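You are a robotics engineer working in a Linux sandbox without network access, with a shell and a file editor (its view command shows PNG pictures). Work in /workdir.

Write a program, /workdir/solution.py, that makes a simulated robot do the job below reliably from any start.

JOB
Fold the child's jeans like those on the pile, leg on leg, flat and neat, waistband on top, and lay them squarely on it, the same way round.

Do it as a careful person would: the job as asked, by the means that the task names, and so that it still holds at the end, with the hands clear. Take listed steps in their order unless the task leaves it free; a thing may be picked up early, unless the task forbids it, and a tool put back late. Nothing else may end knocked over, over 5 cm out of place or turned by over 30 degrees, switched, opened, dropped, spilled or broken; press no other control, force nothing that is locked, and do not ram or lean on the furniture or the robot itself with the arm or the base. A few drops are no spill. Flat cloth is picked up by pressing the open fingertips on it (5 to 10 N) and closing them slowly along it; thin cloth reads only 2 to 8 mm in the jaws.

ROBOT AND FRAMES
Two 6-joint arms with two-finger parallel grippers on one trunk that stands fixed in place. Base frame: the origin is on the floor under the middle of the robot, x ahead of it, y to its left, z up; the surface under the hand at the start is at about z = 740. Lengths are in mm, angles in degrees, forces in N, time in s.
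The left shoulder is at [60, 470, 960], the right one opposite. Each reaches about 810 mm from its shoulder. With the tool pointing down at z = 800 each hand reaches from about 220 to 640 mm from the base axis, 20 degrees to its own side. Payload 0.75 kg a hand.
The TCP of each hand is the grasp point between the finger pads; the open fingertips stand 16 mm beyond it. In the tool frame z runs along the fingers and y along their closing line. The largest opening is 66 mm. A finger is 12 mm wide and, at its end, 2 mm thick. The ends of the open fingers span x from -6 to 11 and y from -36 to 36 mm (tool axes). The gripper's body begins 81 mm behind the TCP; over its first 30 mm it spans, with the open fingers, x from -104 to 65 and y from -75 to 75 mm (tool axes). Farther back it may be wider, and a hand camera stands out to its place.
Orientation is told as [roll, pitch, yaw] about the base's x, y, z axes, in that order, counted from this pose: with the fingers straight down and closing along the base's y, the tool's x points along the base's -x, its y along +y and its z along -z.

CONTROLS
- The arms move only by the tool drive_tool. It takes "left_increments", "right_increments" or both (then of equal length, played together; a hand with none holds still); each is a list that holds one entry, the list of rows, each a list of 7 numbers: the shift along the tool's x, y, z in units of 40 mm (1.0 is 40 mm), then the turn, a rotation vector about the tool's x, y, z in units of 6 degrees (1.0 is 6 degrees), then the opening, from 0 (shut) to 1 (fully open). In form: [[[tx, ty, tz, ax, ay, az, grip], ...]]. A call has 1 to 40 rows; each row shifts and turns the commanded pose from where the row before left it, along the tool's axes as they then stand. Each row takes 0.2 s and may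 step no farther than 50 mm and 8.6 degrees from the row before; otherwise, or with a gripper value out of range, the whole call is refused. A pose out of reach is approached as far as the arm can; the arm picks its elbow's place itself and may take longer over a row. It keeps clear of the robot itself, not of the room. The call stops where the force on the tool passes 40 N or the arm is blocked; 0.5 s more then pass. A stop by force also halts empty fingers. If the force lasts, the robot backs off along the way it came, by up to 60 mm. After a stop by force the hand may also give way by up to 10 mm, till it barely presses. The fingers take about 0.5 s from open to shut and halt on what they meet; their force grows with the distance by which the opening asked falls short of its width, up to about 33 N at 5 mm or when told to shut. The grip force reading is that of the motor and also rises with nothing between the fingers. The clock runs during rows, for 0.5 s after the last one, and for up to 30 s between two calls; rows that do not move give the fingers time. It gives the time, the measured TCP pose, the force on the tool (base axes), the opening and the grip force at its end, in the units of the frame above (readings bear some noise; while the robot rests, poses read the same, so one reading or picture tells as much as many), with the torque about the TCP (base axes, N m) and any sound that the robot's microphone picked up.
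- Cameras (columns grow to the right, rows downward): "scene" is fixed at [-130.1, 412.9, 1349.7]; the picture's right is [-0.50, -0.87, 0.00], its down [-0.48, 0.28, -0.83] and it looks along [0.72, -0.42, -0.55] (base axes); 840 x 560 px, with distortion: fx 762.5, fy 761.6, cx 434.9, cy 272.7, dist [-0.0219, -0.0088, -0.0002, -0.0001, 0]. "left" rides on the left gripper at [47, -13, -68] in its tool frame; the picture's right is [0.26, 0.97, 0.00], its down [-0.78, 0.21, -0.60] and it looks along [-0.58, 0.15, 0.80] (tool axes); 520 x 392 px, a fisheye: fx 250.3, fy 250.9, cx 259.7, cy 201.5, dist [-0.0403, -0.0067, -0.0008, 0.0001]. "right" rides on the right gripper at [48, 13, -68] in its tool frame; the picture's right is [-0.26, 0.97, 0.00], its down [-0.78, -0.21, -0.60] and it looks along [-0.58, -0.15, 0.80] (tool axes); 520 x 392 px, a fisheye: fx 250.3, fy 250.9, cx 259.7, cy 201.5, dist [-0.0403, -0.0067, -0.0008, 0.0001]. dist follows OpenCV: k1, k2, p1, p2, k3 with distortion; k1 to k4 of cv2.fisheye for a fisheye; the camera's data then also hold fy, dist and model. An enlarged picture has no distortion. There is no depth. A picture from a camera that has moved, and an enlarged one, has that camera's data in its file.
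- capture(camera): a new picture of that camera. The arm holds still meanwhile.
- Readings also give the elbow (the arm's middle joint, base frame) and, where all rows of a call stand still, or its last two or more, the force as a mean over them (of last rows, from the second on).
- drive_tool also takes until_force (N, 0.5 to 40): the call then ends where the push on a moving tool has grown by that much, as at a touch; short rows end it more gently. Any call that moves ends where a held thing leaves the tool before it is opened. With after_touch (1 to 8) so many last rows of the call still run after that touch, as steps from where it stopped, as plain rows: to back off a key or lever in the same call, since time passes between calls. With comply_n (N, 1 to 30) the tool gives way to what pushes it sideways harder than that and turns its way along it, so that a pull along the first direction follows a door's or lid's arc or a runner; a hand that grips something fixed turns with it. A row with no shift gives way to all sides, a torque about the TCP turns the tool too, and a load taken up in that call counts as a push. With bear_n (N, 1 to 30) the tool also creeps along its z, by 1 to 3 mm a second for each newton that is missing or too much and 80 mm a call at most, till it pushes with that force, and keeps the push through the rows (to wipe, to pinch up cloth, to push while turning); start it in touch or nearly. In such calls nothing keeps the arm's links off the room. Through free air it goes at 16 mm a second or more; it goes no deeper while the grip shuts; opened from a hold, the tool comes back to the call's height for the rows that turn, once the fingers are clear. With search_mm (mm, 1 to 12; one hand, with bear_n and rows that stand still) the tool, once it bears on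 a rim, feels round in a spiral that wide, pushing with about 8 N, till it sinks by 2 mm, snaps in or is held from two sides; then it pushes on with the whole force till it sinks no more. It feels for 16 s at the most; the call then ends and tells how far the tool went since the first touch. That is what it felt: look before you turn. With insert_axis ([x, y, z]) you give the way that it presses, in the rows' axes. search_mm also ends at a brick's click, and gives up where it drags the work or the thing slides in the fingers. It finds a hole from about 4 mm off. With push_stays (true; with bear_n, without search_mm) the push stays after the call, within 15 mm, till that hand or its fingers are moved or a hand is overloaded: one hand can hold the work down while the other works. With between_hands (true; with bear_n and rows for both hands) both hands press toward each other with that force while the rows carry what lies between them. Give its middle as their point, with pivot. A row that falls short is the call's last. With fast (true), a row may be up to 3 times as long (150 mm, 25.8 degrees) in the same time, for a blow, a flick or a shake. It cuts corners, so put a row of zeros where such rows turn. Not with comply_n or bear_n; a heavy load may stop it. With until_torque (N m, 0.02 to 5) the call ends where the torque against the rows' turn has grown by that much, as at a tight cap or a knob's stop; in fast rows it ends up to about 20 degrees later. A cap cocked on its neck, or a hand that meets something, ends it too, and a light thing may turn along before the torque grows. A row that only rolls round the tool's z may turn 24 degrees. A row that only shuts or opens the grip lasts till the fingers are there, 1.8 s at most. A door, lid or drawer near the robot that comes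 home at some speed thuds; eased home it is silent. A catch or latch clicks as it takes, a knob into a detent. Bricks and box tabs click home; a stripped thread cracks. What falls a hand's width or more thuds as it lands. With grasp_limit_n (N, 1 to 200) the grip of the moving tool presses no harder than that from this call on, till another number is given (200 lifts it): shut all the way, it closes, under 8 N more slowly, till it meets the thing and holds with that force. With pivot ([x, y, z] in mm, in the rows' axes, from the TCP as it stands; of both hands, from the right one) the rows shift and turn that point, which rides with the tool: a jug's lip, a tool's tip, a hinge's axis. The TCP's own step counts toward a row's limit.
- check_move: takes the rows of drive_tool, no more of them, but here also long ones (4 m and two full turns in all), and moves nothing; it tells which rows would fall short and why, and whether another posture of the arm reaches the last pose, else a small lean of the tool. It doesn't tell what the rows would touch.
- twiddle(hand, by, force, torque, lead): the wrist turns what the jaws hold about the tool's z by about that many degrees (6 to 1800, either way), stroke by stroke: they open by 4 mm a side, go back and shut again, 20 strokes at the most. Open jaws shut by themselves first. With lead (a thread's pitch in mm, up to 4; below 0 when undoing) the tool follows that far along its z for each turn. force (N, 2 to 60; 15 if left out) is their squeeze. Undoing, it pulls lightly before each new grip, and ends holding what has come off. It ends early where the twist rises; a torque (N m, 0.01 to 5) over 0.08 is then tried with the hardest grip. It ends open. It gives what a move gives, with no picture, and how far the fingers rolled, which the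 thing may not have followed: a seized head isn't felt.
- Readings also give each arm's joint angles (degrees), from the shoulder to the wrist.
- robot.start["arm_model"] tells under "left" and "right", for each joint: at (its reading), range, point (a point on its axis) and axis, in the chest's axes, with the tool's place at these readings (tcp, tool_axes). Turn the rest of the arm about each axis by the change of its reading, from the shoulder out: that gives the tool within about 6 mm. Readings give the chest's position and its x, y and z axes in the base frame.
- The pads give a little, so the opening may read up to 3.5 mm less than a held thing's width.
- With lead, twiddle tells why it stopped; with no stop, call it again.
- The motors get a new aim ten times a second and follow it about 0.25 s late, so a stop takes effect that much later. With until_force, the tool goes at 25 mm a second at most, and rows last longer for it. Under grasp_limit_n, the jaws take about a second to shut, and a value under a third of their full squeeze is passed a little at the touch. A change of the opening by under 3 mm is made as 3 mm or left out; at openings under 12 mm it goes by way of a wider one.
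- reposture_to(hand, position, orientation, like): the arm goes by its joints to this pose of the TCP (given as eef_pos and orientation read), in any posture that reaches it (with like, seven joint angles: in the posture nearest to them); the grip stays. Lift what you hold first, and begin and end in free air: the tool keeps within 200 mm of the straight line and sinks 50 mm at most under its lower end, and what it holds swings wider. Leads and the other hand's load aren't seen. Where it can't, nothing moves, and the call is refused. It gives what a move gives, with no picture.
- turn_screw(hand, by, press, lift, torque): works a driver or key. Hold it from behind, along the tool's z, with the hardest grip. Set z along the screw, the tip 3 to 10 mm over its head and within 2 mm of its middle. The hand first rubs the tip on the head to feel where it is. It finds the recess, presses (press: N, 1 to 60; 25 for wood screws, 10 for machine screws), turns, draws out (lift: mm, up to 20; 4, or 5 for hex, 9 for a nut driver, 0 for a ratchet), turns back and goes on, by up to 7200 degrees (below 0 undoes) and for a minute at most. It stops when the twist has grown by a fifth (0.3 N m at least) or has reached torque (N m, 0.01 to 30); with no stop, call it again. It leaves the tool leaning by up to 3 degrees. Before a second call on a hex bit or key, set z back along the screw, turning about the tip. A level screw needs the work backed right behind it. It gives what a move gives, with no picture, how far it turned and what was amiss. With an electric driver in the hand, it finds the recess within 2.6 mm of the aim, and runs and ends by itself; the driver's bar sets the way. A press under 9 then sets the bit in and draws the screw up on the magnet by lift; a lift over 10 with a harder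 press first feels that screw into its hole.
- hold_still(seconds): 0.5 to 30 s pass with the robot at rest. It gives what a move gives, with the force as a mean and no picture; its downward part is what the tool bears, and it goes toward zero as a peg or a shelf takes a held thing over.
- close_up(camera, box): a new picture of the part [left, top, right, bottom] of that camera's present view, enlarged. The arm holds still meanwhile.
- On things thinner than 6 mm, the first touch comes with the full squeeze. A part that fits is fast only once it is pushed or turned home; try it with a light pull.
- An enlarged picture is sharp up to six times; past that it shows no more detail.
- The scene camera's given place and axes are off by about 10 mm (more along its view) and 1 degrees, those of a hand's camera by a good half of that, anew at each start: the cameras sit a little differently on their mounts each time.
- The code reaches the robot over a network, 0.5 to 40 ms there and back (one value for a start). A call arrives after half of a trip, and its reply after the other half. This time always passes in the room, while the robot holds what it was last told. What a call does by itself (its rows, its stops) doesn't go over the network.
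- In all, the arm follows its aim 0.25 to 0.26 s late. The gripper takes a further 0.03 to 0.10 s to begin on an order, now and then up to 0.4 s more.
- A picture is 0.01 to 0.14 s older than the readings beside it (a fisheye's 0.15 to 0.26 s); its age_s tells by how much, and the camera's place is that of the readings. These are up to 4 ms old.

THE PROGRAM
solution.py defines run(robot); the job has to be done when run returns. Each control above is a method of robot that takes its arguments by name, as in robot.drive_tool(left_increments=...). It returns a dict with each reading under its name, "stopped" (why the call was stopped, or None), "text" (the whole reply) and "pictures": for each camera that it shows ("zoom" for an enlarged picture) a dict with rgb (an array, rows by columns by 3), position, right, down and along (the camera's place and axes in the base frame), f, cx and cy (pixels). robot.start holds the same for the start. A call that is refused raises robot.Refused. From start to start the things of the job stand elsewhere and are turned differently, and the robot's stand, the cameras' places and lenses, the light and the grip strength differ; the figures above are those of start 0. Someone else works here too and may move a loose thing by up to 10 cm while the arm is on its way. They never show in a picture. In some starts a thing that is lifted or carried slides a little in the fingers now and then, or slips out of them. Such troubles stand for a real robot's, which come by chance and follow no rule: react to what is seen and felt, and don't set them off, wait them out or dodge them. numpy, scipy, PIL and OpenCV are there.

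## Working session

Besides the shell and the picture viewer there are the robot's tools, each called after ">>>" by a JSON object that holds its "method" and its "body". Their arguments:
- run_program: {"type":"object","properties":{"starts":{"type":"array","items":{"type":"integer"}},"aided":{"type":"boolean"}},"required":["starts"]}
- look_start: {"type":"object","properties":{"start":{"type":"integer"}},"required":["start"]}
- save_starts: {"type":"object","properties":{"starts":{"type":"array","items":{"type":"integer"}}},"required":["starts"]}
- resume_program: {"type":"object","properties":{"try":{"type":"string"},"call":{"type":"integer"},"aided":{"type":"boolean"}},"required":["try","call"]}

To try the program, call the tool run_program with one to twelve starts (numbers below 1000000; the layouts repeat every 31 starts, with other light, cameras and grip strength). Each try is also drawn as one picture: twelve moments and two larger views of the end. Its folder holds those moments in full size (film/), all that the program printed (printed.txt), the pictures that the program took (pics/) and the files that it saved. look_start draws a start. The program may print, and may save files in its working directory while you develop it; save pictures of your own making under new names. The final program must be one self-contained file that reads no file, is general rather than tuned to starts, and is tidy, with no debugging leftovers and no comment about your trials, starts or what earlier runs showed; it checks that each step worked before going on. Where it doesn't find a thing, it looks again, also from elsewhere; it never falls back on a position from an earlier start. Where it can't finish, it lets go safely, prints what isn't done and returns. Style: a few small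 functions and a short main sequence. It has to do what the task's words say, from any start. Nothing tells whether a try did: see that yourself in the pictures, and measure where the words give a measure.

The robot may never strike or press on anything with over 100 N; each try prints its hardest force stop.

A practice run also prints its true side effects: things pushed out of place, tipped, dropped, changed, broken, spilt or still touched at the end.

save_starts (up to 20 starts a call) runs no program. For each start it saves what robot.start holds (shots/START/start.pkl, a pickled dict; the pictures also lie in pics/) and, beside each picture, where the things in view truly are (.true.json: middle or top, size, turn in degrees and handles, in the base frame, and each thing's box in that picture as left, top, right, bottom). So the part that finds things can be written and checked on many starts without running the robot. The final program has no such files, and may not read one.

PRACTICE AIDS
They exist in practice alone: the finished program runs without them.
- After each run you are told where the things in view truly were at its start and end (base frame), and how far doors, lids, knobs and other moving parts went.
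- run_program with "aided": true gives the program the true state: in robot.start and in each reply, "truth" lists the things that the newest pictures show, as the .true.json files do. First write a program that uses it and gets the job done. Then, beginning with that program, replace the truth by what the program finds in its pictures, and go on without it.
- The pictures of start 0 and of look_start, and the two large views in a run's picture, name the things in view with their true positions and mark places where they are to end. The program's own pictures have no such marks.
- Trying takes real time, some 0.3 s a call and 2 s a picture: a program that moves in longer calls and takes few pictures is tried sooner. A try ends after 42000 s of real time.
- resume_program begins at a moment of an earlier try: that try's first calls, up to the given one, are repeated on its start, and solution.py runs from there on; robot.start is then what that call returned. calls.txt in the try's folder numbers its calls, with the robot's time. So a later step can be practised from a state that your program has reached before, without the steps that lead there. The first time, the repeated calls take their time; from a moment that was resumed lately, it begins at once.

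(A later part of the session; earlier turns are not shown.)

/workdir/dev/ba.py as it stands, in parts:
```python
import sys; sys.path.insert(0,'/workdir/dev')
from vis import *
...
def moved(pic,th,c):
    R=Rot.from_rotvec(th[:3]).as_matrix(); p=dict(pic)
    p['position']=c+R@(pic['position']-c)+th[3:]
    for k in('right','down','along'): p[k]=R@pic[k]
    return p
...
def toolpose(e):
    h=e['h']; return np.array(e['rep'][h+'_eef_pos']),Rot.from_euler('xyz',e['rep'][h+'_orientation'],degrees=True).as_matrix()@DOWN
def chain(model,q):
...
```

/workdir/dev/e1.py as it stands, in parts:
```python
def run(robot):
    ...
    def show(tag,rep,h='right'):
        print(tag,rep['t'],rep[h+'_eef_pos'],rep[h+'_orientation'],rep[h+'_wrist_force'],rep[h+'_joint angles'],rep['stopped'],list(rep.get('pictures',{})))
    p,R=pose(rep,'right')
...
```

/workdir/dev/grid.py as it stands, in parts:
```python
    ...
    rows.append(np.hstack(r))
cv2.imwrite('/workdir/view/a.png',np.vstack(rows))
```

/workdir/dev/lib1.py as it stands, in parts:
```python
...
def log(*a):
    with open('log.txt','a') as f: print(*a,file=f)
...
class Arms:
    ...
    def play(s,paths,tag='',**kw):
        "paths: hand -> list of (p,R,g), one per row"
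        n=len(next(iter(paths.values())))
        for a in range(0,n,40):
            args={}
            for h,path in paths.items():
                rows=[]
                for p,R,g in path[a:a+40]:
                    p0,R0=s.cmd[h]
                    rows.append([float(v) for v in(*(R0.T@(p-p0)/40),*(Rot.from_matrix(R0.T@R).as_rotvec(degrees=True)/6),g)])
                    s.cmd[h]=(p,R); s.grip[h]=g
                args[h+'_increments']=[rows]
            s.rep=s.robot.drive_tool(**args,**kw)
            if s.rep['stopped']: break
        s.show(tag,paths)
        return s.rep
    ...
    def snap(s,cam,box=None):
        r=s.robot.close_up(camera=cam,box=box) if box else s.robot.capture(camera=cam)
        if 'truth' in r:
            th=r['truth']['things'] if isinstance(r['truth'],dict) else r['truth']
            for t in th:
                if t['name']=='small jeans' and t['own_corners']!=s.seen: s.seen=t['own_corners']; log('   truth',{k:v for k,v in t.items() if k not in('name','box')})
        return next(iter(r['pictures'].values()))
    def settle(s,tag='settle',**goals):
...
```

```bash
cd /workdir; cat > dev/core.py <<'E'
import cv2
import numpy as np
from scipy.linalg import block_diag
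from scipy.spatial.transform import Rotation

HANDS = ("left", "right")
TABLE = 740.0
UP = np.array([0.0, 0.0, 1.0])
FINGERS_DOWN = np.diag([-1.0, 1.0, -1.0])
TIP = np.array([3.0, 0.0, 16.0])  # between the fingertips, in the tool frame
TIP_CORNERS = np.array([[8.0, -33.0, 16.0], [8.0, 33.0, 16.0]])  # as a hand's camera sees them
WRIST_TO_TIP = 216.0
# Spread of the unknown errors: six joint zeros, then the camera's turn and shift on its mount.
ERROR_SPREAD = np.r_[np.radians([1.5, 1.5, 1.5, 4, 2, 6, 0.7, 0.7, 0.7]), 5, 5, 5]
PICTURE_SPREAD = np.r_[np.radians([0.4, 0.4, 0.4]), 1.2, 1.2, 1.2]


class Trouble(Exception):
    """A step that could not be done."""


# ---------------------------------------------------------------- geometry

def vec(*values):
    return np.array(values, float)


def turn(rotation_vector):
    return Rotation.from_rotvec(rotation_vector).as_matrix()


def turn_between(a, b):
    return Rotation.from_matrix(b @ a.T).as_rotvec()


def heading(direction):
    return np.degrees(np.arctan2(direction[1], direction[0]))


def bearing(degrees):
    return vec(np.cos(np.radians(degrees)), np.sin(np.radians(degrees)), 0)


def tool(yaw, lean=0.0, toward=0.0):
    """The tool turned by yaw, its fingers swung out of the vertical by lean toward a heading."""
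    return turn(np.radians(lean) * bearing(toward - 90)) @ turn(np.radians(yaw) * UP) @ FINGERS_DOWN


def joint_motions(model, angles, point):
    """How each joint turns and moves a point on the tool (6 x 6), and the tool's pose."""
    rotation, shift, columns = np.eye(3), np.zeros(3), []
    for axis, place, zero, angle in zip(model["axis"], model["point"], model["at"], angles):
        if any(axis):
            axis, place = rotation @ axis, rotation @ place + shift
            columns.append(np.r_[axis, np.cross(axis, point - model["chest"] - place)])
            step = turn(axis * np.radians(angle - zero))
            rotation, shift = step @ rotation, step @ (shift - place) + place
    pose = rotation @ model["tcp"] + shift + model["chest"], rotation @ np.transpose(model["tool_axes"])
    return np.transpose(columns), pose


# ---------------------------------------------------------------- arms

class Arms:
    """Both arms, moved and read by the true place of their fingertips."""

    def __init__(self, robot):
        self.robot, self.reply = robot, robot.start
        chest = vec(*self.reply["chest position"])
        self.model = {h: dict(robot.start["arm_model"][h], chest=chest) for h in HANDS}
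        self.errors = {h: np.zeros(12) for h in HANDS}
        self.grip = {h: 1.0 for h in HANDS}
        self.command, self.goal = {}, {}
        self.start_from_readings()

    def start_from_readings(self):
        for hand in HANDS:
            self.command[hand], self.goal[hand] = self.reading(hand), self.pose(hand)

    def reading(self, hand):
        tilt = Rotation.from_euler("xyz", self.reply[hand + "_orientation"], degrees=True)
        return vec(*self.reply[hand + "_eef_pos"]), tilt.as_matrix() @ FINGERS_DOWN

    def angles(self, hand):
        return vec(*self.reply[hand + "_joint angles"])

    def width(self, hand):
        return self.reply[hand + "_width"]

    def pose(self, hand):
        tcp, axes = self.reading(hand)
        error = joint_motions(self.model[hand], self.angles(hand), tcp)[0] @ self.errors[hand][:6]
        axes = turn(error[:3]) @ axes
        return tcp + error[3:] + axes @ TIP, axes

    def stretch(self, hand, tip, axes):
        """Distance from the shoulder to the wrist."""
        model = self.model[hand]
        return np.linalg.norm(tip - WRIST_TO_TIP * axes[:, 2] - model["point"][1] - model["chest"])

    def commands_for(self, hand, poses):
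        """The TCP commands that bring the fingertips truly to these successive poses."""
        angles, commands = self.angles(hand), []
        moving = [any(axis) for axis in self.model[hand]["axis"]]
        weights = vec(200, 200, 200, 1, 1, 1)
        for tip, axes in poses:
            tcp = tip - axes @ TIP
            for _ in range(3):
                motions, (at, held) = joint_motions(self.model[hand], angles, tcp)
                error = motions @ self.errors[hand][:6]
                miss = (np.r_[turn_between(held, axes), tcp - at] - error) * weights
                scaled = motions * weights[:, None]
                angles[moving] += np.degrees(np.linalg.solve(scaled.T @ scaled + 200 * np.eye(6), scaled.T @ miss))
            commands.append((tcp - error[3:], turn(-error[:3]) @ axes))
        return commands

    def follow(self, paths, grips=None, **options):
        """Drive each hand through its list of (tip, axes), one a row; tell why it stopped, if so."""
        self.grip.update(grips or {})
        commands = {h: [self.command[h]] + self.commands_for(h, path) for h, path in paths.items()}
        rows = {h: [] for h in paths}
        for i in range(len(next(iter(paths.values())))):
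            steps = {h: (c[i + 1][0] - c[i][0], turn_between(c[i][1], c[i + 1][1])) for h, c in commands.items()}
            parts = int(max(max(np.linalg.norm(s) / 49, np.linalg.norm(t) / 0.148) for s, t in steps.values())) + 1
            for hand, (shift, spin) in steps.items():
                for part in range(parts):
                    axes = turn(spin * part / parts) @ commands[hand][i][1]
                    row = np.r_[shift @ axes / 40, np.degrees(spin) @ axes / 6] / parts
                    rows[hand].append([*map(float, row), self.grip[hand]])
        for hand, path in paths.items():
            self.command[hand], self.goal[hand] = commands[hand][-1], path[-1]
        for first in range(0, len(next(iter(rows.values()))), 40):
            batch = {h + "_increments": [r[first:first + 40]] for h, r in rows.items()}
            self.reply = self.robot.drive_tool(**batch, **options)
            stopped = self.reply["stopped"] or ("out of reach" if "out of reach" in self.reply["text"] else None)
            if stopped:
                for hand in paths:
                    self.command[hand], self.goal[hand] = self.reading(hand), self.pose(hand)
                return stopped
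        return None

    def move(self, goals, step=45.0, grips=None, **options):
        """Go straight through each hand's (tip, axes), or list of them, at step mm a row."""
        ways = {h: [self.goal[h]] + (g if isinstance(g, list) else [g]) for h, g in goals.items()}
        paths = {h: [] for h in goals}
        for i in range(1, len(next(iter(ways.values())))):
            legs = {h: (w[i][0] - w[i - 1][0], turn_between(w[i - 1][1], w[i][1])) for h, w in ways.items()}
            count = int(max(max(np.linalg.norm(s) / step, np.linalg.norm(t) / 0.135) for s, t in legs.values())) + 1
            for hand, (shift, spin) in legs.items():
                tip, axes = ways[hand][i - 1]
                paths[hand] += [(tip + shift * k / count, turn(spin * k / count) @ axes) for k in range(1, count + 1)]
        return self.follow(paths, grips, **options)

    def shift(self, shifts, **options):
        return self.move({h: (self.goal[h][0] + s, self.goal[h][1]) for h, s in shifts.items()}, **options)

    def settle(self, goals):
        """Take out what the soft joints have left between the hands and their goals."""
        trims = {}
        for hand, (tip, axes) in goals.items():
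            at, held = self.pose(hand)
            trims[hand] = self.goal[hand][0] + tip - at, axes @ held.T @ self.goal[hand][1]
        return self.move(trims)

    def set_grip(self, grips, **options):
        return self.follow({h: [self.goal[h]] for h in grips}, grips, **options)

    def picture(self, hand):
        """A picture of a hand's camera, with how the arm's errors move that camera."""
        picture = self.robot.capture(camera=hand)["pictures"][hand]
        tcp, axes = self.reading(hand)
        joints = joint_motions(self.model[hand], self.angles(hand), picture["position"])[0]
        picture.update(hand=hand, tool=(tcp, axes), layers=colour_layers(picture["rgb"]),
                       motions=np.hstack([joints, block_diag(axes, axes)]))
        picture["error"] = picture["motions"] @ self.errors[hand]
        return picture


# ---------------------------------------------------------------- cameras

def colour_layers(rgb):
    """Per pixel: how much it is denim, its log brightness, and whether it is clear of the dark robot."""
    rgb = rgb.astype(np.float32) + 4
    smooth = cv2.GaussianBlur(rgb, (0, 0), 1)
    blueness, light = np.log(smooth[..., 2] / smooth[..., 0]), smooth.mean(axis=2)
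    clear = light > 0.5 * np.percentile(light, 80)
    denim = np.clip((blueness - np.percentile(blueness[clear], 15) - 0.12) / 0.3, 0, 1)
    clear = cv2.erode(clear.astype(np.uint8), np.ones((5, 5), np.uint8))
    return np.dstack([denim, np.log(rgb.mean(axis=2)), clear]).astype(np.float32)


def project(picture, points, error):
    """Pixels of points in a fisheye picture whose camera is off by error (turn, shift)."""
    axes = turn(error[:3]) @ np.transpose([picture["right"], picture["down"], picture["along"]])
    x, y, z = np.moveaxis((points - picture["position"] - error[3:]) @ axes, -1, 0)
    radius = np.hypot(x, y) + 1e-9
    angle = np.minimum(np.arctan2(radius, z), 1.3)
    scale = angle * np.polyval([*picture["dist"][::-1], 1], angle ** 2) / radius
    return np.stack([picture["cx"] + picture["f"] * x * scale, picture["cy"] + picture["fy"] * y * scale], -1)


def sample(picture, points):
    """The picture's layers at a grid of points, and the rays to them."""
    pixels = project(picture, points, picture["error"]).astype(np.float32)
    layers = cv2.remap(picture["layers"], pixels[..., 0], pixels[..., 1], cv2.INTER_LINEAR)
    return layers, points - picture["position"] - picture["error"][3:]


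def grid(xs, ys, z):
    x, y = np.meshgrid(xs, ys, indexing="ij")
    return np.stack([x, y, np.full(x.shape, float(z))], -1)


def fingertip_pixels(pictures, expected):
    """The corners of the two dark fingertips, which stay put while the scene changes."""
    light = np.percentile([p["rgb"].mean(axis=2) for p in pictures], 70, axis=0)
    found = []
    for (u, v), inward in zip(expected.astype(int) - 50, (0.6, -0.6)):
        window = light[v:v + 120, u:u + 100]
        dark = window < np.percentile(window, [2, 70]).mean()
        _, labels, stats, _ = cv2.connectedComponentsWithStats(dark.astype(np.uint8))
        rows, columns = np.nonzero(labels == 1 + np.argmax(stats[1:, cv2.CC_STAT_AREA]))
        corner = np.argmax(inward * columns - rows)
        found.append([u + columns[corner], v + rows[corner]])
    return np.array(found, float)


def errors_from_fingertips(pictures):
    """Mean and covariance of a hand's errors once its camera has seen the fingertips."""
    picture, (tcp, axes) = pictures[0], pictures[0]["tool"]
    corners, mount = tcp + TIP_CORNERS @ axes.T, picture["motions"] * (np.arange(12) >= 6)
    seen = fingertip_pixels(pictures, project(picture, corners, np.zeros(6))).ravel()
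    mean, prior = np.zeros(12), np.diag(ERROR_SPREAD ** 2)
    for _ in range(3):
        pixels = [project(picture, corners, mount @ (mean + 1e-4 * d)).ravel() for d in np.eye(13, 12, -1)]
        slope = np.transpose(pixels[1:] - pixels[0]) / 1e-4
        gain = prior @ slope.T @ np.linalg.inv(slope @ prior @ slope.T + 2.0 * np.eye(4))
        mean = gain @ (seen - pixels[0] + slope @ mean)
    return mean, prior - gain @ slope @ prior


def table_pattern(picture, points, spacing, blur):
    """Outline and grain of the table as one picture shows them: values, weights, slopes by camera error."""
    layers, rays = sample(picture, points)
    steep = -rays[..., 2] / np.linalg.norm(rays, axis=-1)
    seen = ((layers[..., 2] > 0.99) & (steep > 0.35)).astype(np.float32)

    def smooth(layer, size):
        return cv2.GaussianBlur(layer * seen, (0, 0), size / spacing) / (cv2.GaussianBlur(seen, (0, 0), size / spacing) + 1e-3)

    grain = smooth(layers[..., 1], max(blur / 2, 2)) - smooth(layers[..., 1], 2 * blur + 4)
    values = np.dstack([smooth(layers[..., 0], blur), 6 * grain * (blur < 10)])
    weights = seen * np.clip(2 * cv2.GaussianBlur(seen, (0, 0), blur / spacing) - 1, 0, 1) ** 2 * steep ** 2
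    gx, gy = np.gradient(values, spacing, axis=(0, 1))
    slope = np.stack([gx, gy, -(gx * rays[..., :1] + gy * rays[..., 1:2]) / rays[..., 2:]], -1)
    slopes = -np.concatenate([np.cross(rays[:, :, None], slope), slope], -1)
    return values.ravel(), np.repeat(weights.ravel(), 2), slopes.reshape(-1, 6)


def align(pictures, covariance, blurs):
    """Shift the pictures' camera errors till they agree on the table; return how far each still differs."""
    start = np.concatenate([p["error"] for p in pictures])
    errors, stiffness = start.copy(), np.linalg.inv(covariance)
    for blur in blurs:
        spacing = min(8, max(3, blur * 0.7))
        points = grid(np.arange(200, 760, spacing), np.arange(-230, 560, spacing), TABLE + 5)
        values, weights, slopes = map(np.array, zip(*(table_pattern(p, points, spacing, blur) for p in pictures)))
        differences = values - np.average(values, 0, weights + 1e-9)
        shared = weights * (weights.sum(0) > weights + 0.05)
        misfit = np.sqrt((shared * differences ** 2).sum(1) / (shared.sum(1) + 1e-9))
        weights = weights / (1 + (differences / 0.15) ** 2) * 25 * (spacing / blur) ** 2 + 1e-9
        differences = values - np.average(values, 0, weights)
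        weighted = slopes * weights[..., None]
        common = np.hstack(weighted) / np.sqrt(weights.sum(0))[:, None]
        normal = block_diag(*(weighted.transpose(0, 2, 1) @ slopes)) - common.T @ common
        pull = np.einsum("npk,np->nk", weighted, differences).ravel()
        errors -= np.linalg.solve(normal + stiffness, pull + stiffness @ (errors - start))
        for picture, error in zip(pictures, errors.reshape(-1, 6)):
            picture["error"] = error.copy()
    return misfit


def calibrate(pictures):
    """Each hand's errors from pictures of the same table, and how far the pictures still differ."""
    priors = [errors_from_fingertips([p for p in pictures if p["hand"] == h]) for h in HANDS]
    mean, spread = np.concatenate([m for m, _ in priors]), block_diag(*(c for _, c in priors))
    motions = np.vstack([np.hstack([p["motions"] * (p["hand"] == h) for h in HANDS]) for p in pictures])
    covariance = motions @ spread @ motions.T + np.diag(np.tile(PICTURE_SPREAD ** 2, len(pictures)))
    for picture, error in zip(pictures, (motions @ mean).reshape(-1, 6)):
        picture["error"] = error
    misfit = align(pictures, covariance, [30] * 3 + [14] * 3 + [6] * 4 + [3] * 4)
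    found = np.concatenate([p["error"] for p in pictures]) - motions @ mean
    mean = mean + spread @ motions.T @ np.linalg.solve(covariance, found)
    return dict(zip(HANDS, mean.reshape(2, 12))), misfit


def top_view(pictures, points):
    """Denim share, log brightness and coverage at a grid of points, from the steepest clear views."""
    total, cover = 0, 1e-9
    for picture in pictures:
        layers, rays = sample(picture, points)
        weight = (layers[..., 2] > 0.99) * (rays[..., 2] / np.linalg.norm(rays, axis=-1)) ** 8
        total, cover = total + layers[..., :2] * weight[..., None], cover + weight
    return total[..., 0] / cover, total[..., 1] / cover, cover > 1e-3
E
cat > dev/show.py <<'E'
import sys; sys.path.insert(0,'/workdir/dev')
from core import *
import pickle,glob,os
np.set_printoptions(suppress=True,linewidth=200,precision=1)
def rgbview(pics,z,B,res,marks=(),label=''):
    P=grid(np.arange(B[1],B[0],-res),np.arange(B[3],B[2],-res),z); tot=0;cov=1e-9
    for p in pics:
        if 'layers' not in p: p['layers']=colour_layers(p['rgb'])
        px=project(p,P,p['error']).astype(np.float32); l,rays=sample(p,P)
        im=cv2.remap(p['rgb'],px[...,0],px[...,1],cv2.INTER_CUBIC).astype(np.float32); im*=140/np.percentile(p['rgb'].mean(2),80)
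        w=((l[...,2]>0.99)+1e-3)*(rays[...,2]/np.linalg.norm(rays,axis=-1))**16/np.linalg.norm(rays,axis=-1)**2*1e5
        tot=tot+im*w[...,None]; cov=cov+w[...,None]
    im=np.clip(tot/cov*1.15,0,255).astype(np.uint8)
    for x in range(int(np.ceil(B[0]/50))*50,int(B[1]),50):
        r=int((B[1]-x)/res); cv2.putText(im,str(x),(2,r+4),0,0.35,(255,255,0),1)
        for y in range(int(np.ceil(B[2]/50))*50,int(B[3]),50): cv2.circle(im,(int((B[3]-y)/res),r),1,(255,0,0),-1)
    for y in range(int(np.ceil(B[2]/100))*100,int(B[3]),100): cv2.putText(im,str(y),(int((B[3]-y)/res)-12,10),0,0.35,(255,255,0),1)
    for q in marks: cv2.circle(im,(int((B[3]-q[1])/res),int((B[1]-q[0])/res)),2,(255,0,255),-1)
    cv2.putText(im,label,(30,28),0,0.5,(0,0,0),2)
    return im
def sheet(ims,cols,name='a.png'):
    H=max(i.shape[0] for i in ims);W=max(i.shape[1] for i in ims); ims=[np.pad(i,((0,H-i.shape[0]),(0,W-i.shape[1]),(0,0))) for i in ims]
    while len(ims)%cols: ims.append(ims[0]*0)
    cv2.imwrite('/workdir/view/'+name,np.vstack([np.hstack(ims[r:r+cols]) for r in range(0,len(ims),cols)])[...,::-1])
E
cat > /tmp/a.py <<'E'
import sys,time; sys.path.insert(0,'/workdir/dev')
from show import *
class Fake:
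    def capture(s,camera): return {'pictures':{camera:dict(s.pic)}}
out=[]
for st in (0,62):
    L=pickle.load(open(f'/workdir/runs/007_start{st}/log.pkl','rb')); f=Fake(); f.start=pickle.load(open(f'/workdir/shots/{st}/start.pkl','rb')); A=Arms(f)
    if st==0: print(joint_motions(A.model['left'],L[14]['rep']['left_joint angles'],np.zeros(3))[1],toolp:=L[14]['rep']['left_eef_pos'],L[14]['rep']['left_orientation'])
    pics=[]
    for e in L: f.pic=e['pic']; A.reply=e['rep']; pics.append(A.picture(e['h']))
    for sel in (range(14),(0,2,5,7,8,11)):
        ps=[pics[2*i+k] for i in sel for k in(0,1)]
        t=time.time(); E,mis=calibrate(ps); print(st,len(ps),round(time.time()-t,1),(mis*100).round())
        for h in HANDS:
            r=np.array([p['error']-p['motions']@E[h] for p in ps if p['hand']==h])
            print('  ',h,np.degrees(E[h][:9]),E[h][9:],'res',np.degrees(r[:,:3]).std(0),r[:,3:].std(0))
    for p in pics: p['error']=p['motions']@E[p['hand']]
    out.append(rgbview(pics,745,(230,700,-520,480),1.2,[[270,-217],[645,-207],[568,435],[317,428]]))
sheet(out,2)
E
python3 /tmp/a.py
```

```text
(array([537.2, 350.1, 813.8]), array([[-0. , -1. ,  0.1],
       [-1. ,  0. , -0. ],
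       [ 0. , -0.1, -1. ]])) [537.6, 350.4, 814.0] [-3.0, 0.2, 89.7]
0 28 5.7 [ 3.  4.  4.  7.  4. 10.  5.  5.  5.  5.  4.  6.  5.  5.  8.  9.  5.  8. 11. 16. 11. 13. 11. 12. 10. 11.  3.  4.]
   left [ 0.2 -0.1 -0.1  0.6  0.1 -6.7 -0.3 -0.3 -0.3] [-5.   2.8 11. ] res [0.3 0.5 0.2] [1.8 1.  0.6]
   right [-1.8 -0.9  0.8  4.3  0.4 -2.  -0.5 -0.4  0.2] [-3.4 -2.6 -5. ] res [0.4 0.5 0.2] [2.2 2.3 2.6]
0 12 1.8 [ 3.  5.  3.  9.  3.  6.  7.  9.  5.  7. 10. 12.]
   left [ 0.4 -0.5  0.8  0.6 -0.4 -6.3 -0.2 -0.7 -0.4] [-5.1  3.2 12.3] res [0.2 0.7 0.2] [2.8 1.5 1.2]
   right [-1.4 -0.8  0.8  4.2  0.  -1.9 -0.1 -0.1  0.2] [-4.4 -2.1 -4.6] res [0.4 0.5 0.2] [1.9 1.3 1.5]
62 28 5.3 [ 4.  5.  5.  7.  5.  9.  5.  6.  5.  5.  4.  7.  6.  8.  9. 10.  6.  6. 10. 15. 12. 13. 11. 15. 10. 10.  4.  5.]
   left [ 0.1  0.1 -0.3  0.5  0.1 -7.2 -0.9  0.2  0.1] [5.  0.3 4.5] res [0.3 0.3 0.1] [1.9 0.8 0.5]
   right [-1.8 -0.7  0.6  4.3  0.3 -2.  -0.  -0.6  0.3] [ 0.  -4.7  8.8] res [0.4 0.6 0.2] [2.2 2.  2.5]
62 12 1.8 [ 4.  5.  4.  8.  4.  7.  8.  9.  5.  6. 10. 14.]
   left [ 0.4 -0.1  0.3  0.4 -0.2 -6.9 -0.6  0.1  0.2] [4.7 1.  5. ] res [0.2 0.1 0.1] [1.2 1.1 0.6]
   right [-1.4 -0.5  0.4  4.3 -0.  -1.6  0.1 -0.5  0.2] [-0.2 -4.5  8.5] res [0.4 0.4 0.2] [1.5 1.5 1.4]
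```

View /workdir/view/a.png

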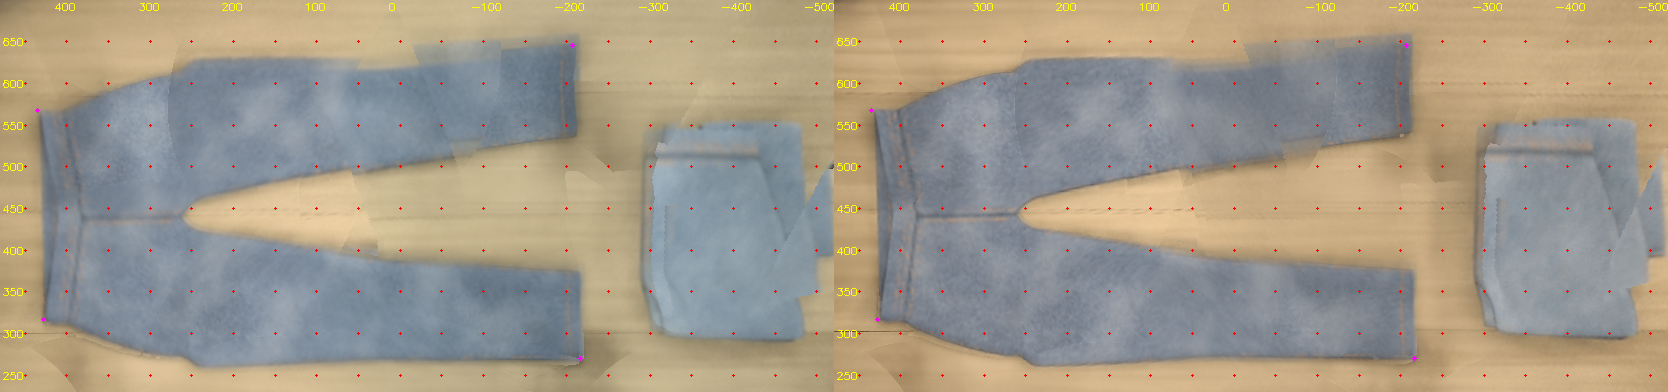

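```bash
cd /workdir && ls dev runs && cat dev/core.py
```

```text
dev:
ba.py
core.py
e1.py
e2.py
e3.py
e4.py
grid.py
lib0.py
lib1.py
sheet.py
show.py
vis.py

runs:
002_start1
004_start0
005_start0
007_start0
007_start31
007_start62
008_start0
008_start124
008_start217
008_start31
008_start310
008_start62
import cv2
import numpy as np
from scipy.linalg import block_diag
from scipy.spatial.transform import Rotation

HANDS = ("left", "right")
TABLE = 740.0
UP = np.array([0.0, 0.0, 1.0])
FINGERS_DOWN = np.diag([-1.0, 1.0, -1.0])
TIP = np.array([3.0, 0.0, 16.0])  # between the fingertips, in the tool frame
TIP_CORNERS = np.array([[8.0, -33.0, 16.0], [8.0, 33.0, 16.0]])  # as a hand's camera sees them
WRIST_TO_TIP = 216.0
# Spread of the unknown errors: six joint zeros, then the camera's turn and shift on its mount.
ERROR_SPREAD = np.r_[np.radians([1.5, 1.5, 1.5, 4, 2, 6, 0.7, 0.7, 0.7]), 5, 5, 5]
PICTURE_SPREAD = np.r_[np.radians([0.4, 0.4, 0.4]), 1.2, 1.2, 1.2]


class Trouble(Exception):
    """A step that could not be done."""


# ---------------------------------------------------------------- geometry

def vec(*values):
    return np.array(values, float)


def turn(rotation_vector):
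    return Rotation.from_rotvec(rotation_vector).as_matrix()


def turn_between(a, b):
    return Rotation.from_matrix(b @ a.T).as_rotvec()


def heading(direction):
    return np.degrees(np.arctan2(direction[1], direction[0]))


def bearing(degrees):
    return vec(np.cos(np.radians(degrees)), np.sin(np.radians(degrees)), 0)


def tool(yaw, lean=0.0, toward=0.0):
    """The tool turned by yaw, its fingers swung out of the vertical by lean toward a heading."""
    return turn(np.radians(lean) * bearing(toward - 90)) @ turn(np.radians(yaw) * UP) @ FINGERS_DOWN


def joint_motions(model, angles, point):
    """How each joint turns and moves a point on the tool (6 x 6), and the tool's pose."""
    rotation, shift, columns = np.eye(3), np.zeros(3), []
    for axis, place, zero, angle in zip(model["axis"], model["point"], model["at"], angles):
        if any(axis):
            axis, place = rotation @ axis, rotation @ place + shift
            columns.append(np.r_[axis, np.cross(axis, point - model["chest"] - place)])
            step = turn(axis * np.radians(angle - zero))
            rotation, shift = step @ rotation, step @ (shift - place) + place
    pose = rotation @ model["tcp"] + shift + model["chest"], rotation @ np.transpose(model["tool_axes"])
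    return np.transpose(columns), pose


# ---------------------------------------------------------------- arms

class Arms:
    """Both arms, moved and read by the true place of their fingertips."""

    def __init__(self, robot):
        self.robot, self.reply = robot, robot.start
        chest = vec(*self.reply["chest position"])
        self.model = {h: dict(robot.start["arm_model"][h], chest=chest) for h in HANDS}
        self.errors = {h: np.zeros(12) for h in HANDS}
        self.grip = {h: 1.0 for h in HANDS}
        self.command, self.goal = {}, {}
        self.start_from_readings()

    def start_from_readings(self):
        for hand in HANDS:
            self.command[hand], self.goal[hand] = self.reading(hand), self.pose(hand)

    def reading(self, hand):
        tilt = Rotation.from_euler("xyz", self.reply[hand + "_orientation"], degrees=True)
        return vec(*self.reply[hand + "_eef_pos"]), tilt.as_matrix() @ FINGERS_DOWN

    def angles(self, hand):
        return vec(*self.reply[hand + "_joint angles"])

    def width(self, hand):
        return self.reply[hand + "_width"]

    def pose(self, hand):
        tcp, axes = self.reading(hand)
        error = joint_motions(self.model[hand], self.angles(hand), tcp)[0] @ self.errors[hand][:6]
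        axes = turn(error[:3]) @ axes
        return tcp + error[3:] + axes @ TIP, axes

    def stretch(self, hand, tip, axes):
        """Distance from the shoulder to the wrist."""
        model = self.model[hand]
        return np.linalg.norm(tip - WRIST_TO_TIP * axes[:, 2] - model["point"][1] - model["chest"])

    def commands_for(self, hand, poses):
        """The TCP commands that bring the fingertips truly to these successive poses."""
        angles, commands = self.angles(hand), []
        moving = [any(axis) for axis in self.model[hand]["axis"]]
        weights = vec(200, 200, 200, 1, 1, 1)
        for tip, axes in poses:
            tcp = tip - axes @ TIP
            for _ in range(3):
                motions, (at, held) = joint_motions(self.model[hand], angles, tcp)
                error = motions @ self.errors[hand][:6]
                miss = (np.r_[turn_between(held, axes), tcp - at] - error) * weights
                scaled = motions * weights[:, None]
                angles[moving] += np.degrees(np.linalg.solve(scaled.T @ scaled + 200 * np.eye(6), scaled.T @ miss))
            commands.append((tcp - error[3:], turn(-error[:3]) @ axes))
        return commands

    def follow(self, paths, grips=None, **options):
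        """Drive each hand through its list of (tip, axes), one a row; tell why it stopped, if so."""
        self.grip.update(grips or {})
        commands = {h: [self.command[h]] + self.commands_for(h, path) for h, path in paths.items()}
        rows = {h: [] for h in paths}
        for i in range(len(next(iter(paths.values())))):
            steps = {h: (c[i + 1][0] - c[i][0], turn_between(c[i][1], c[i + 1][1])) for h, c in commands.items()}
            parts = int(max(max(np.linalg.norm(s) / 49, np.linalg.norm(t) / 0.148) for s, t in steps.values())) + 1
            for hand, (shift, spin) in steps.items():
                for part in range(parts):
                    axes = turn(spin * part / parts) @ commands[hand][i][1]
                    row = np.r_[shift @ axes / 40, np.degrees(spin) @ axes / 6] / parts
                    rows[hand].append([*map(float, row), self.grip[hand]])
        for hand, path in paths.items():
            self.command[hand], self.goal[hand] = commands[hand][-1], path[-1]
        for first in range(0, len(next(iter(rows.values()))), 40):
            batch = {h + "_increments": [r[first:first + 40]] for h, r in rows.items()}
            self.reply = self.robot.drive_tool(**batch, **options)
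            stopped = self.reply["stopped"] or ("out of reach" if "out of reach" in self.reply["text"] else None)
            if stopped:
                for hand in paths:
                    self.command[hand], self.goal[hand] = self.reading(hand), self.pose(hand)
                return stopped
        return None

    def move(self, goals, step=45.0, grips=None, **options):
        """Go straight through each hand's (tip, axes), or list of them, at step mm a row."""
        ways = {h: [self.goal[h]] + (g if isinstance(g, list) else [g]) for h, g in goals.items()}
        paths = {h: [] for h in goals}
        for i in range(1, len(next(iter(ways.values())))):
            legs = {h: (w[i][0] - w[i - 1][0], turn_between(w[i - 1][1], w[i][1])) for h, w in ways.items()}
            count = int(max(max(np.linalg.norm(s) / step, np.linalg.norm(t) / 0.135) for s, t in legs.values())) + 1
            for hand, (shift, spin) in legs.items():
                tip, axes = ways[hand][i - 1]
                paths[hand] += [(tip + shift * k / count, turn(spin * k / count) @ axes) for k in range(1, count + 1)]
        return self.follow(paths, grips, **options)

    def shift(self, shifts, **options):
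        return self.move({h: (self.goal[h][0] + s, self.goal[h][1]) for h, s in shifts.items()}, **options)

    def settle(self, goals):
        """Take out what the soft joints have left between the hands and their goals."""
        trims = {}
        for hand, (tip, axes) in goals.items():
            at, held = self.pose(hand)
            trims[hand] = self.goal[hand][0] + tip - at, axes @ held.T @ self.goal[hand][1]
        return self.move(trims)

    def set_grip(self, grips, **options):
        return self.follow({h: [self.goal[h]] for h in grips}, grips, **options)

    def picture(self, hand):
        """A picture of a hand's camera, with how the arm's errors move that camera."""
        picture = self.robot.capture(camera=hand)["pictures"][hand]
        tcp, axes = self.reading(hand)
        joints = joint_motions(self.model[hand], self.angles(hand), picture["position"])[0]
        picture.update(hand=hand, tool=(tcp, axes), layers=colour_layers(picture["rgb"]),
                       motions=np.hstack([joints, block_diag(axes, axes)]))
        picture["error"] = picture["motions"] @ self.errors[hand]
        return picture


# ---------------------------------------------------------------- cameras

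def colour_layers(rgb):
    """Per pixel: how much it is denim, its log brightness, and whether it is clear of the dark robot."""
    rgb = rgb.astype(np.float32) + 4
    smooth = cv2.GaussianBlur(rgb, (0, 0), 1)
    blueness, light = np.log(smooth[..., 2] / smooth[..., 0]), smooth.mean(axis=2)
    clear = light > 0.5 * np.percentile(light, 80)
    denim = np.clip((blueness - np.percentile(blueness[clear], 15) - 0.12) / 0.3, 0, 1)
    clear = cv2.erode(clear.astype(np.uint8), np.ones((5, 5), np.uint8))
    return np.dstack([denim, np.log(rgb.mean(axis=2)), clear]).astype(np.float32)


def project(picture, points, error):
    """Pixels of points in a fisheye picture whose camera is off by error (turn, shift)."""
    axes = turn(error[:3]) @ np.transpose([picture["right"], picture["down"], picture["along"]])
    x, y, z = np.moveaxis((points - picture["position"] - error[3:]) @ axes, -1, 0)
    radius = np.hypot(x, y) + 1e-9
    angle = np.minimum(np.arctan2(radius, z), 1.3)
    scale = angle * np.polyval([*picture["dist"][::-1], 1], angle ** 2) / radius
    return np.stack([picture["cx"] + picture["f"] * x * scale, picture["cy"] + picture["fy"] * y * scale], -1)


def sample(picture, points):
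    """The picture's layers at a grid of points, and the rays to them."""
    pixels = project(picture, points, picture["error"]).astype(np.float32)
    layers = cv2.remap(picture["layers"], pixels[..., 0], pixels[..., 1], cv2.INTER_LINEAR)
    return layers, points - picture["position"] - picture["error"][3:]


def grid(xs, ys, z):
    x, y = np.meshgrid(xs, ys, indexing="ij")
    return np.stack([x, y, np.full(x.shape, float(z))], -1)


def fingertip_pixels(pictures, expected):
    """The corners of the two dark fingertips, which stay put while the scene changes."""
    light = np.percentile([p["rgb"].mean(axis=2) for p in pictures], 70, axis=0)
    found = []
    for (u, v), inward in zip(expected.astype(int) - 50, (0.6, -0.6)):
        window = light[v:v + 120, u:u + 100]
        dark = window < np.percentile(window, [2, 70]).mean()
        _, labels, stats, _ = cv2.connectedComponentsWithStats(dark.astype(np.uint8))
        rows, columns = np.nonzero(labels == 1 + np.argmax(stats[1:, cv2.CC_STAT_AREA]))
        corner = np.argmax(inward * columns - rows)
        found.append([u + columns[corner], v + rows[corner]])
    return np.array(found, float)


def errors_from_fingertips(pictures):
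    """Mean and covariance of a hand's errors once its camera has seen the fingertips."""
    picture, (tcp, axes) = pictures[0], pictures[0]["tool"]
    corners, mount = tcp + TIP_CORNERS @ axes.T, picture["motions"] * (np.arange(12) >= 6)
    seen = fingertip_pixels(pictures, project(picture, corners, np.zeros(6))).ravel()
    mean, prior = np.zeros(12), np.diag(ERROR_SPREAD ** 2)
    for _ in range(3):
        pixels = [project(picture, corners, mount @ (mean + 1e-4 * d)).ravel() for d in np.eye(13, 12, -1)]
        slope = np.transpose(pixels[1:] - pixels[0]) / 1e-4
        gain = prior @ slope.T @ np.linalg.inv(slope @ prior @ slope.T + 2.0 * np.eye(4))
        mean = gain @ (seen - pixels[0] + slope @ mean)
    return mean, prior - gain @ slope @ prior


def table_pattern(picture, points, spacing, blur):
    """Outline and grain of the table as one picture shows them: values, weights, slopes by camera error."""
    layers, rays = sample(picture, points)
    steep = -rays[..., 2] / np.linalg.norm(rays, axis=-1)
    seen = ((layers[..., 2] > 0.99) & (steep > 0.35)).astype(np.float32)

    def smooth(layer, size):
        return cv2.GaussianBlur(layer * seen, (0, 0), size / spacing) / (cv2.GaussianBlur(seen, (0, 0), size / spacing) + 1e-3)

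    grain = smooth(layers[..., 1], max(blur / 2, 2)) - smooth(layers[..., 1], 2 * blur + 4)
    values = np.dstack([smooth(layers[..., 0], blur), 6 * grain * (blur < 10)])
    weights = seen * np.clip(2 * cv2.GaussianBlur(seen, (0, 0), blur / spacing) - 1, 0, 1) ** 2 * steep ** 2
    gx, gy = np.gradient(values, spacing, axis=(0, 1))
    slope = np.stack([gx, gy, -(gx * rays[..., :1] + gy * rays[..., 1:2]) / rays[..., 2:]], -1)
    slopes = -np.concatenate([np.cross(rays[:, :, None], slope), slope], -1)
    return values.ravel(), np.repeat(weights.ravel(), 2), slopes.reshape(-1, 6)


def align(pictures, covariance, blurs):
    """Shift the pictures' camera errors till they agree on the table; return how far each still differs."""
    start = np.concatenate([p["error"] for p in pictures])
    errors, stiffness = start.copy(), np.linalg.inv(covariance)
    for blur in blurs:
        spacing = min(8, max(3, blur * 0.7))
        points = grid(np.arange(200, 760, spacing), np.arange(-230, 560, spacing), TABLE + 5)
        values, weights, slopes = map(np.array, zip(*(table_pattern(p, points, spacing, blur) for p in pictures)))
        differences = values - np.average(values, 0, weights + 1e-9)
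        shared = weights * (weights.sum(0) > weights + 0.05)
        misfit = np.sqrt((shared * differences ** 2).sum(1) / (shared.sum(1) + 1e-9))
        weights = weights / (1 + (differences / 0.15) ** 2) * 25 * (spacing / blur) ** 2 + 1e-9
        differences = values - np.average(values, 0, weights)
        weighted = slopes * weights[..., None]
        common = np.hstack(weighted) / np.sqrt(weights.sum(0))[:, None]
        normal = block_diag(*(weighted.transpose(0, 2, 1) @ slopes)) - common.T @ common
        pull = np.einsum("npk,np->nk", weighted, differences).ravel()
        errors -= np.linalg.solve(normal + stiffness, pull + stiffness @ (errors - start))
        for picture, error in zip(pictures, errors.reshape(-1, 6)):
            picture["error"] = error.copy()
    return misfit


def calibrate(pictures):
    """Each hand's errors from pictures of the same table, and how far the pictures still differ."""
    priors = [errors_from_fingertips([p for p in pictures if p["hand"] == h]) for h in HANDS]
    mean, spread = np.concatenate([m for m, _ in priors]), block_diag(*(c for _, c in priors))
    motions = np.vstack([np.hstack([p["motions"] * (p["hand"] == h) for h in HANDS]) for p in pictures])
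    covariance = motions @ spread @ motions.T + np.diag(np.tile(PICTURE_SPREAD ** 2, len(pictures)))
    for picture, error in zip(pictures, (motions @ mean).reshape(-1, 6)):
        picture["error"] = error
    misfit = align(pictures, covariance, [30] * 3 + [14] * 3 + [6] * 4 + [3] * 4)
    found = np.concatenate([p["error"] for p in pictures]) - motions @ mean
    mean = mean + spread @ motions.T @ np.linalg.solve(covariance, found)
    return dict(zip(HANDS, mean.reshape(2, 12))), misfit


def top_view(pictures, points):
    """Denim share, log brightness and coverage at a grid of points, from the steepest clear views."""
    total, cover = 0, 1e-9
    for picture in pictures:
        layers, rays = sample(picture, points)
        weight = (layers[..., 2] > 0.99) * (rays[..., 2] / np.linalg.norm(rays, axis=-1)) ** 8
        total, cover = total + layers[..., :2] * weight[..., None], cover + weight
    return total[..., 0] / cover, total[..., 1] / cover, cover > 1e-3
```

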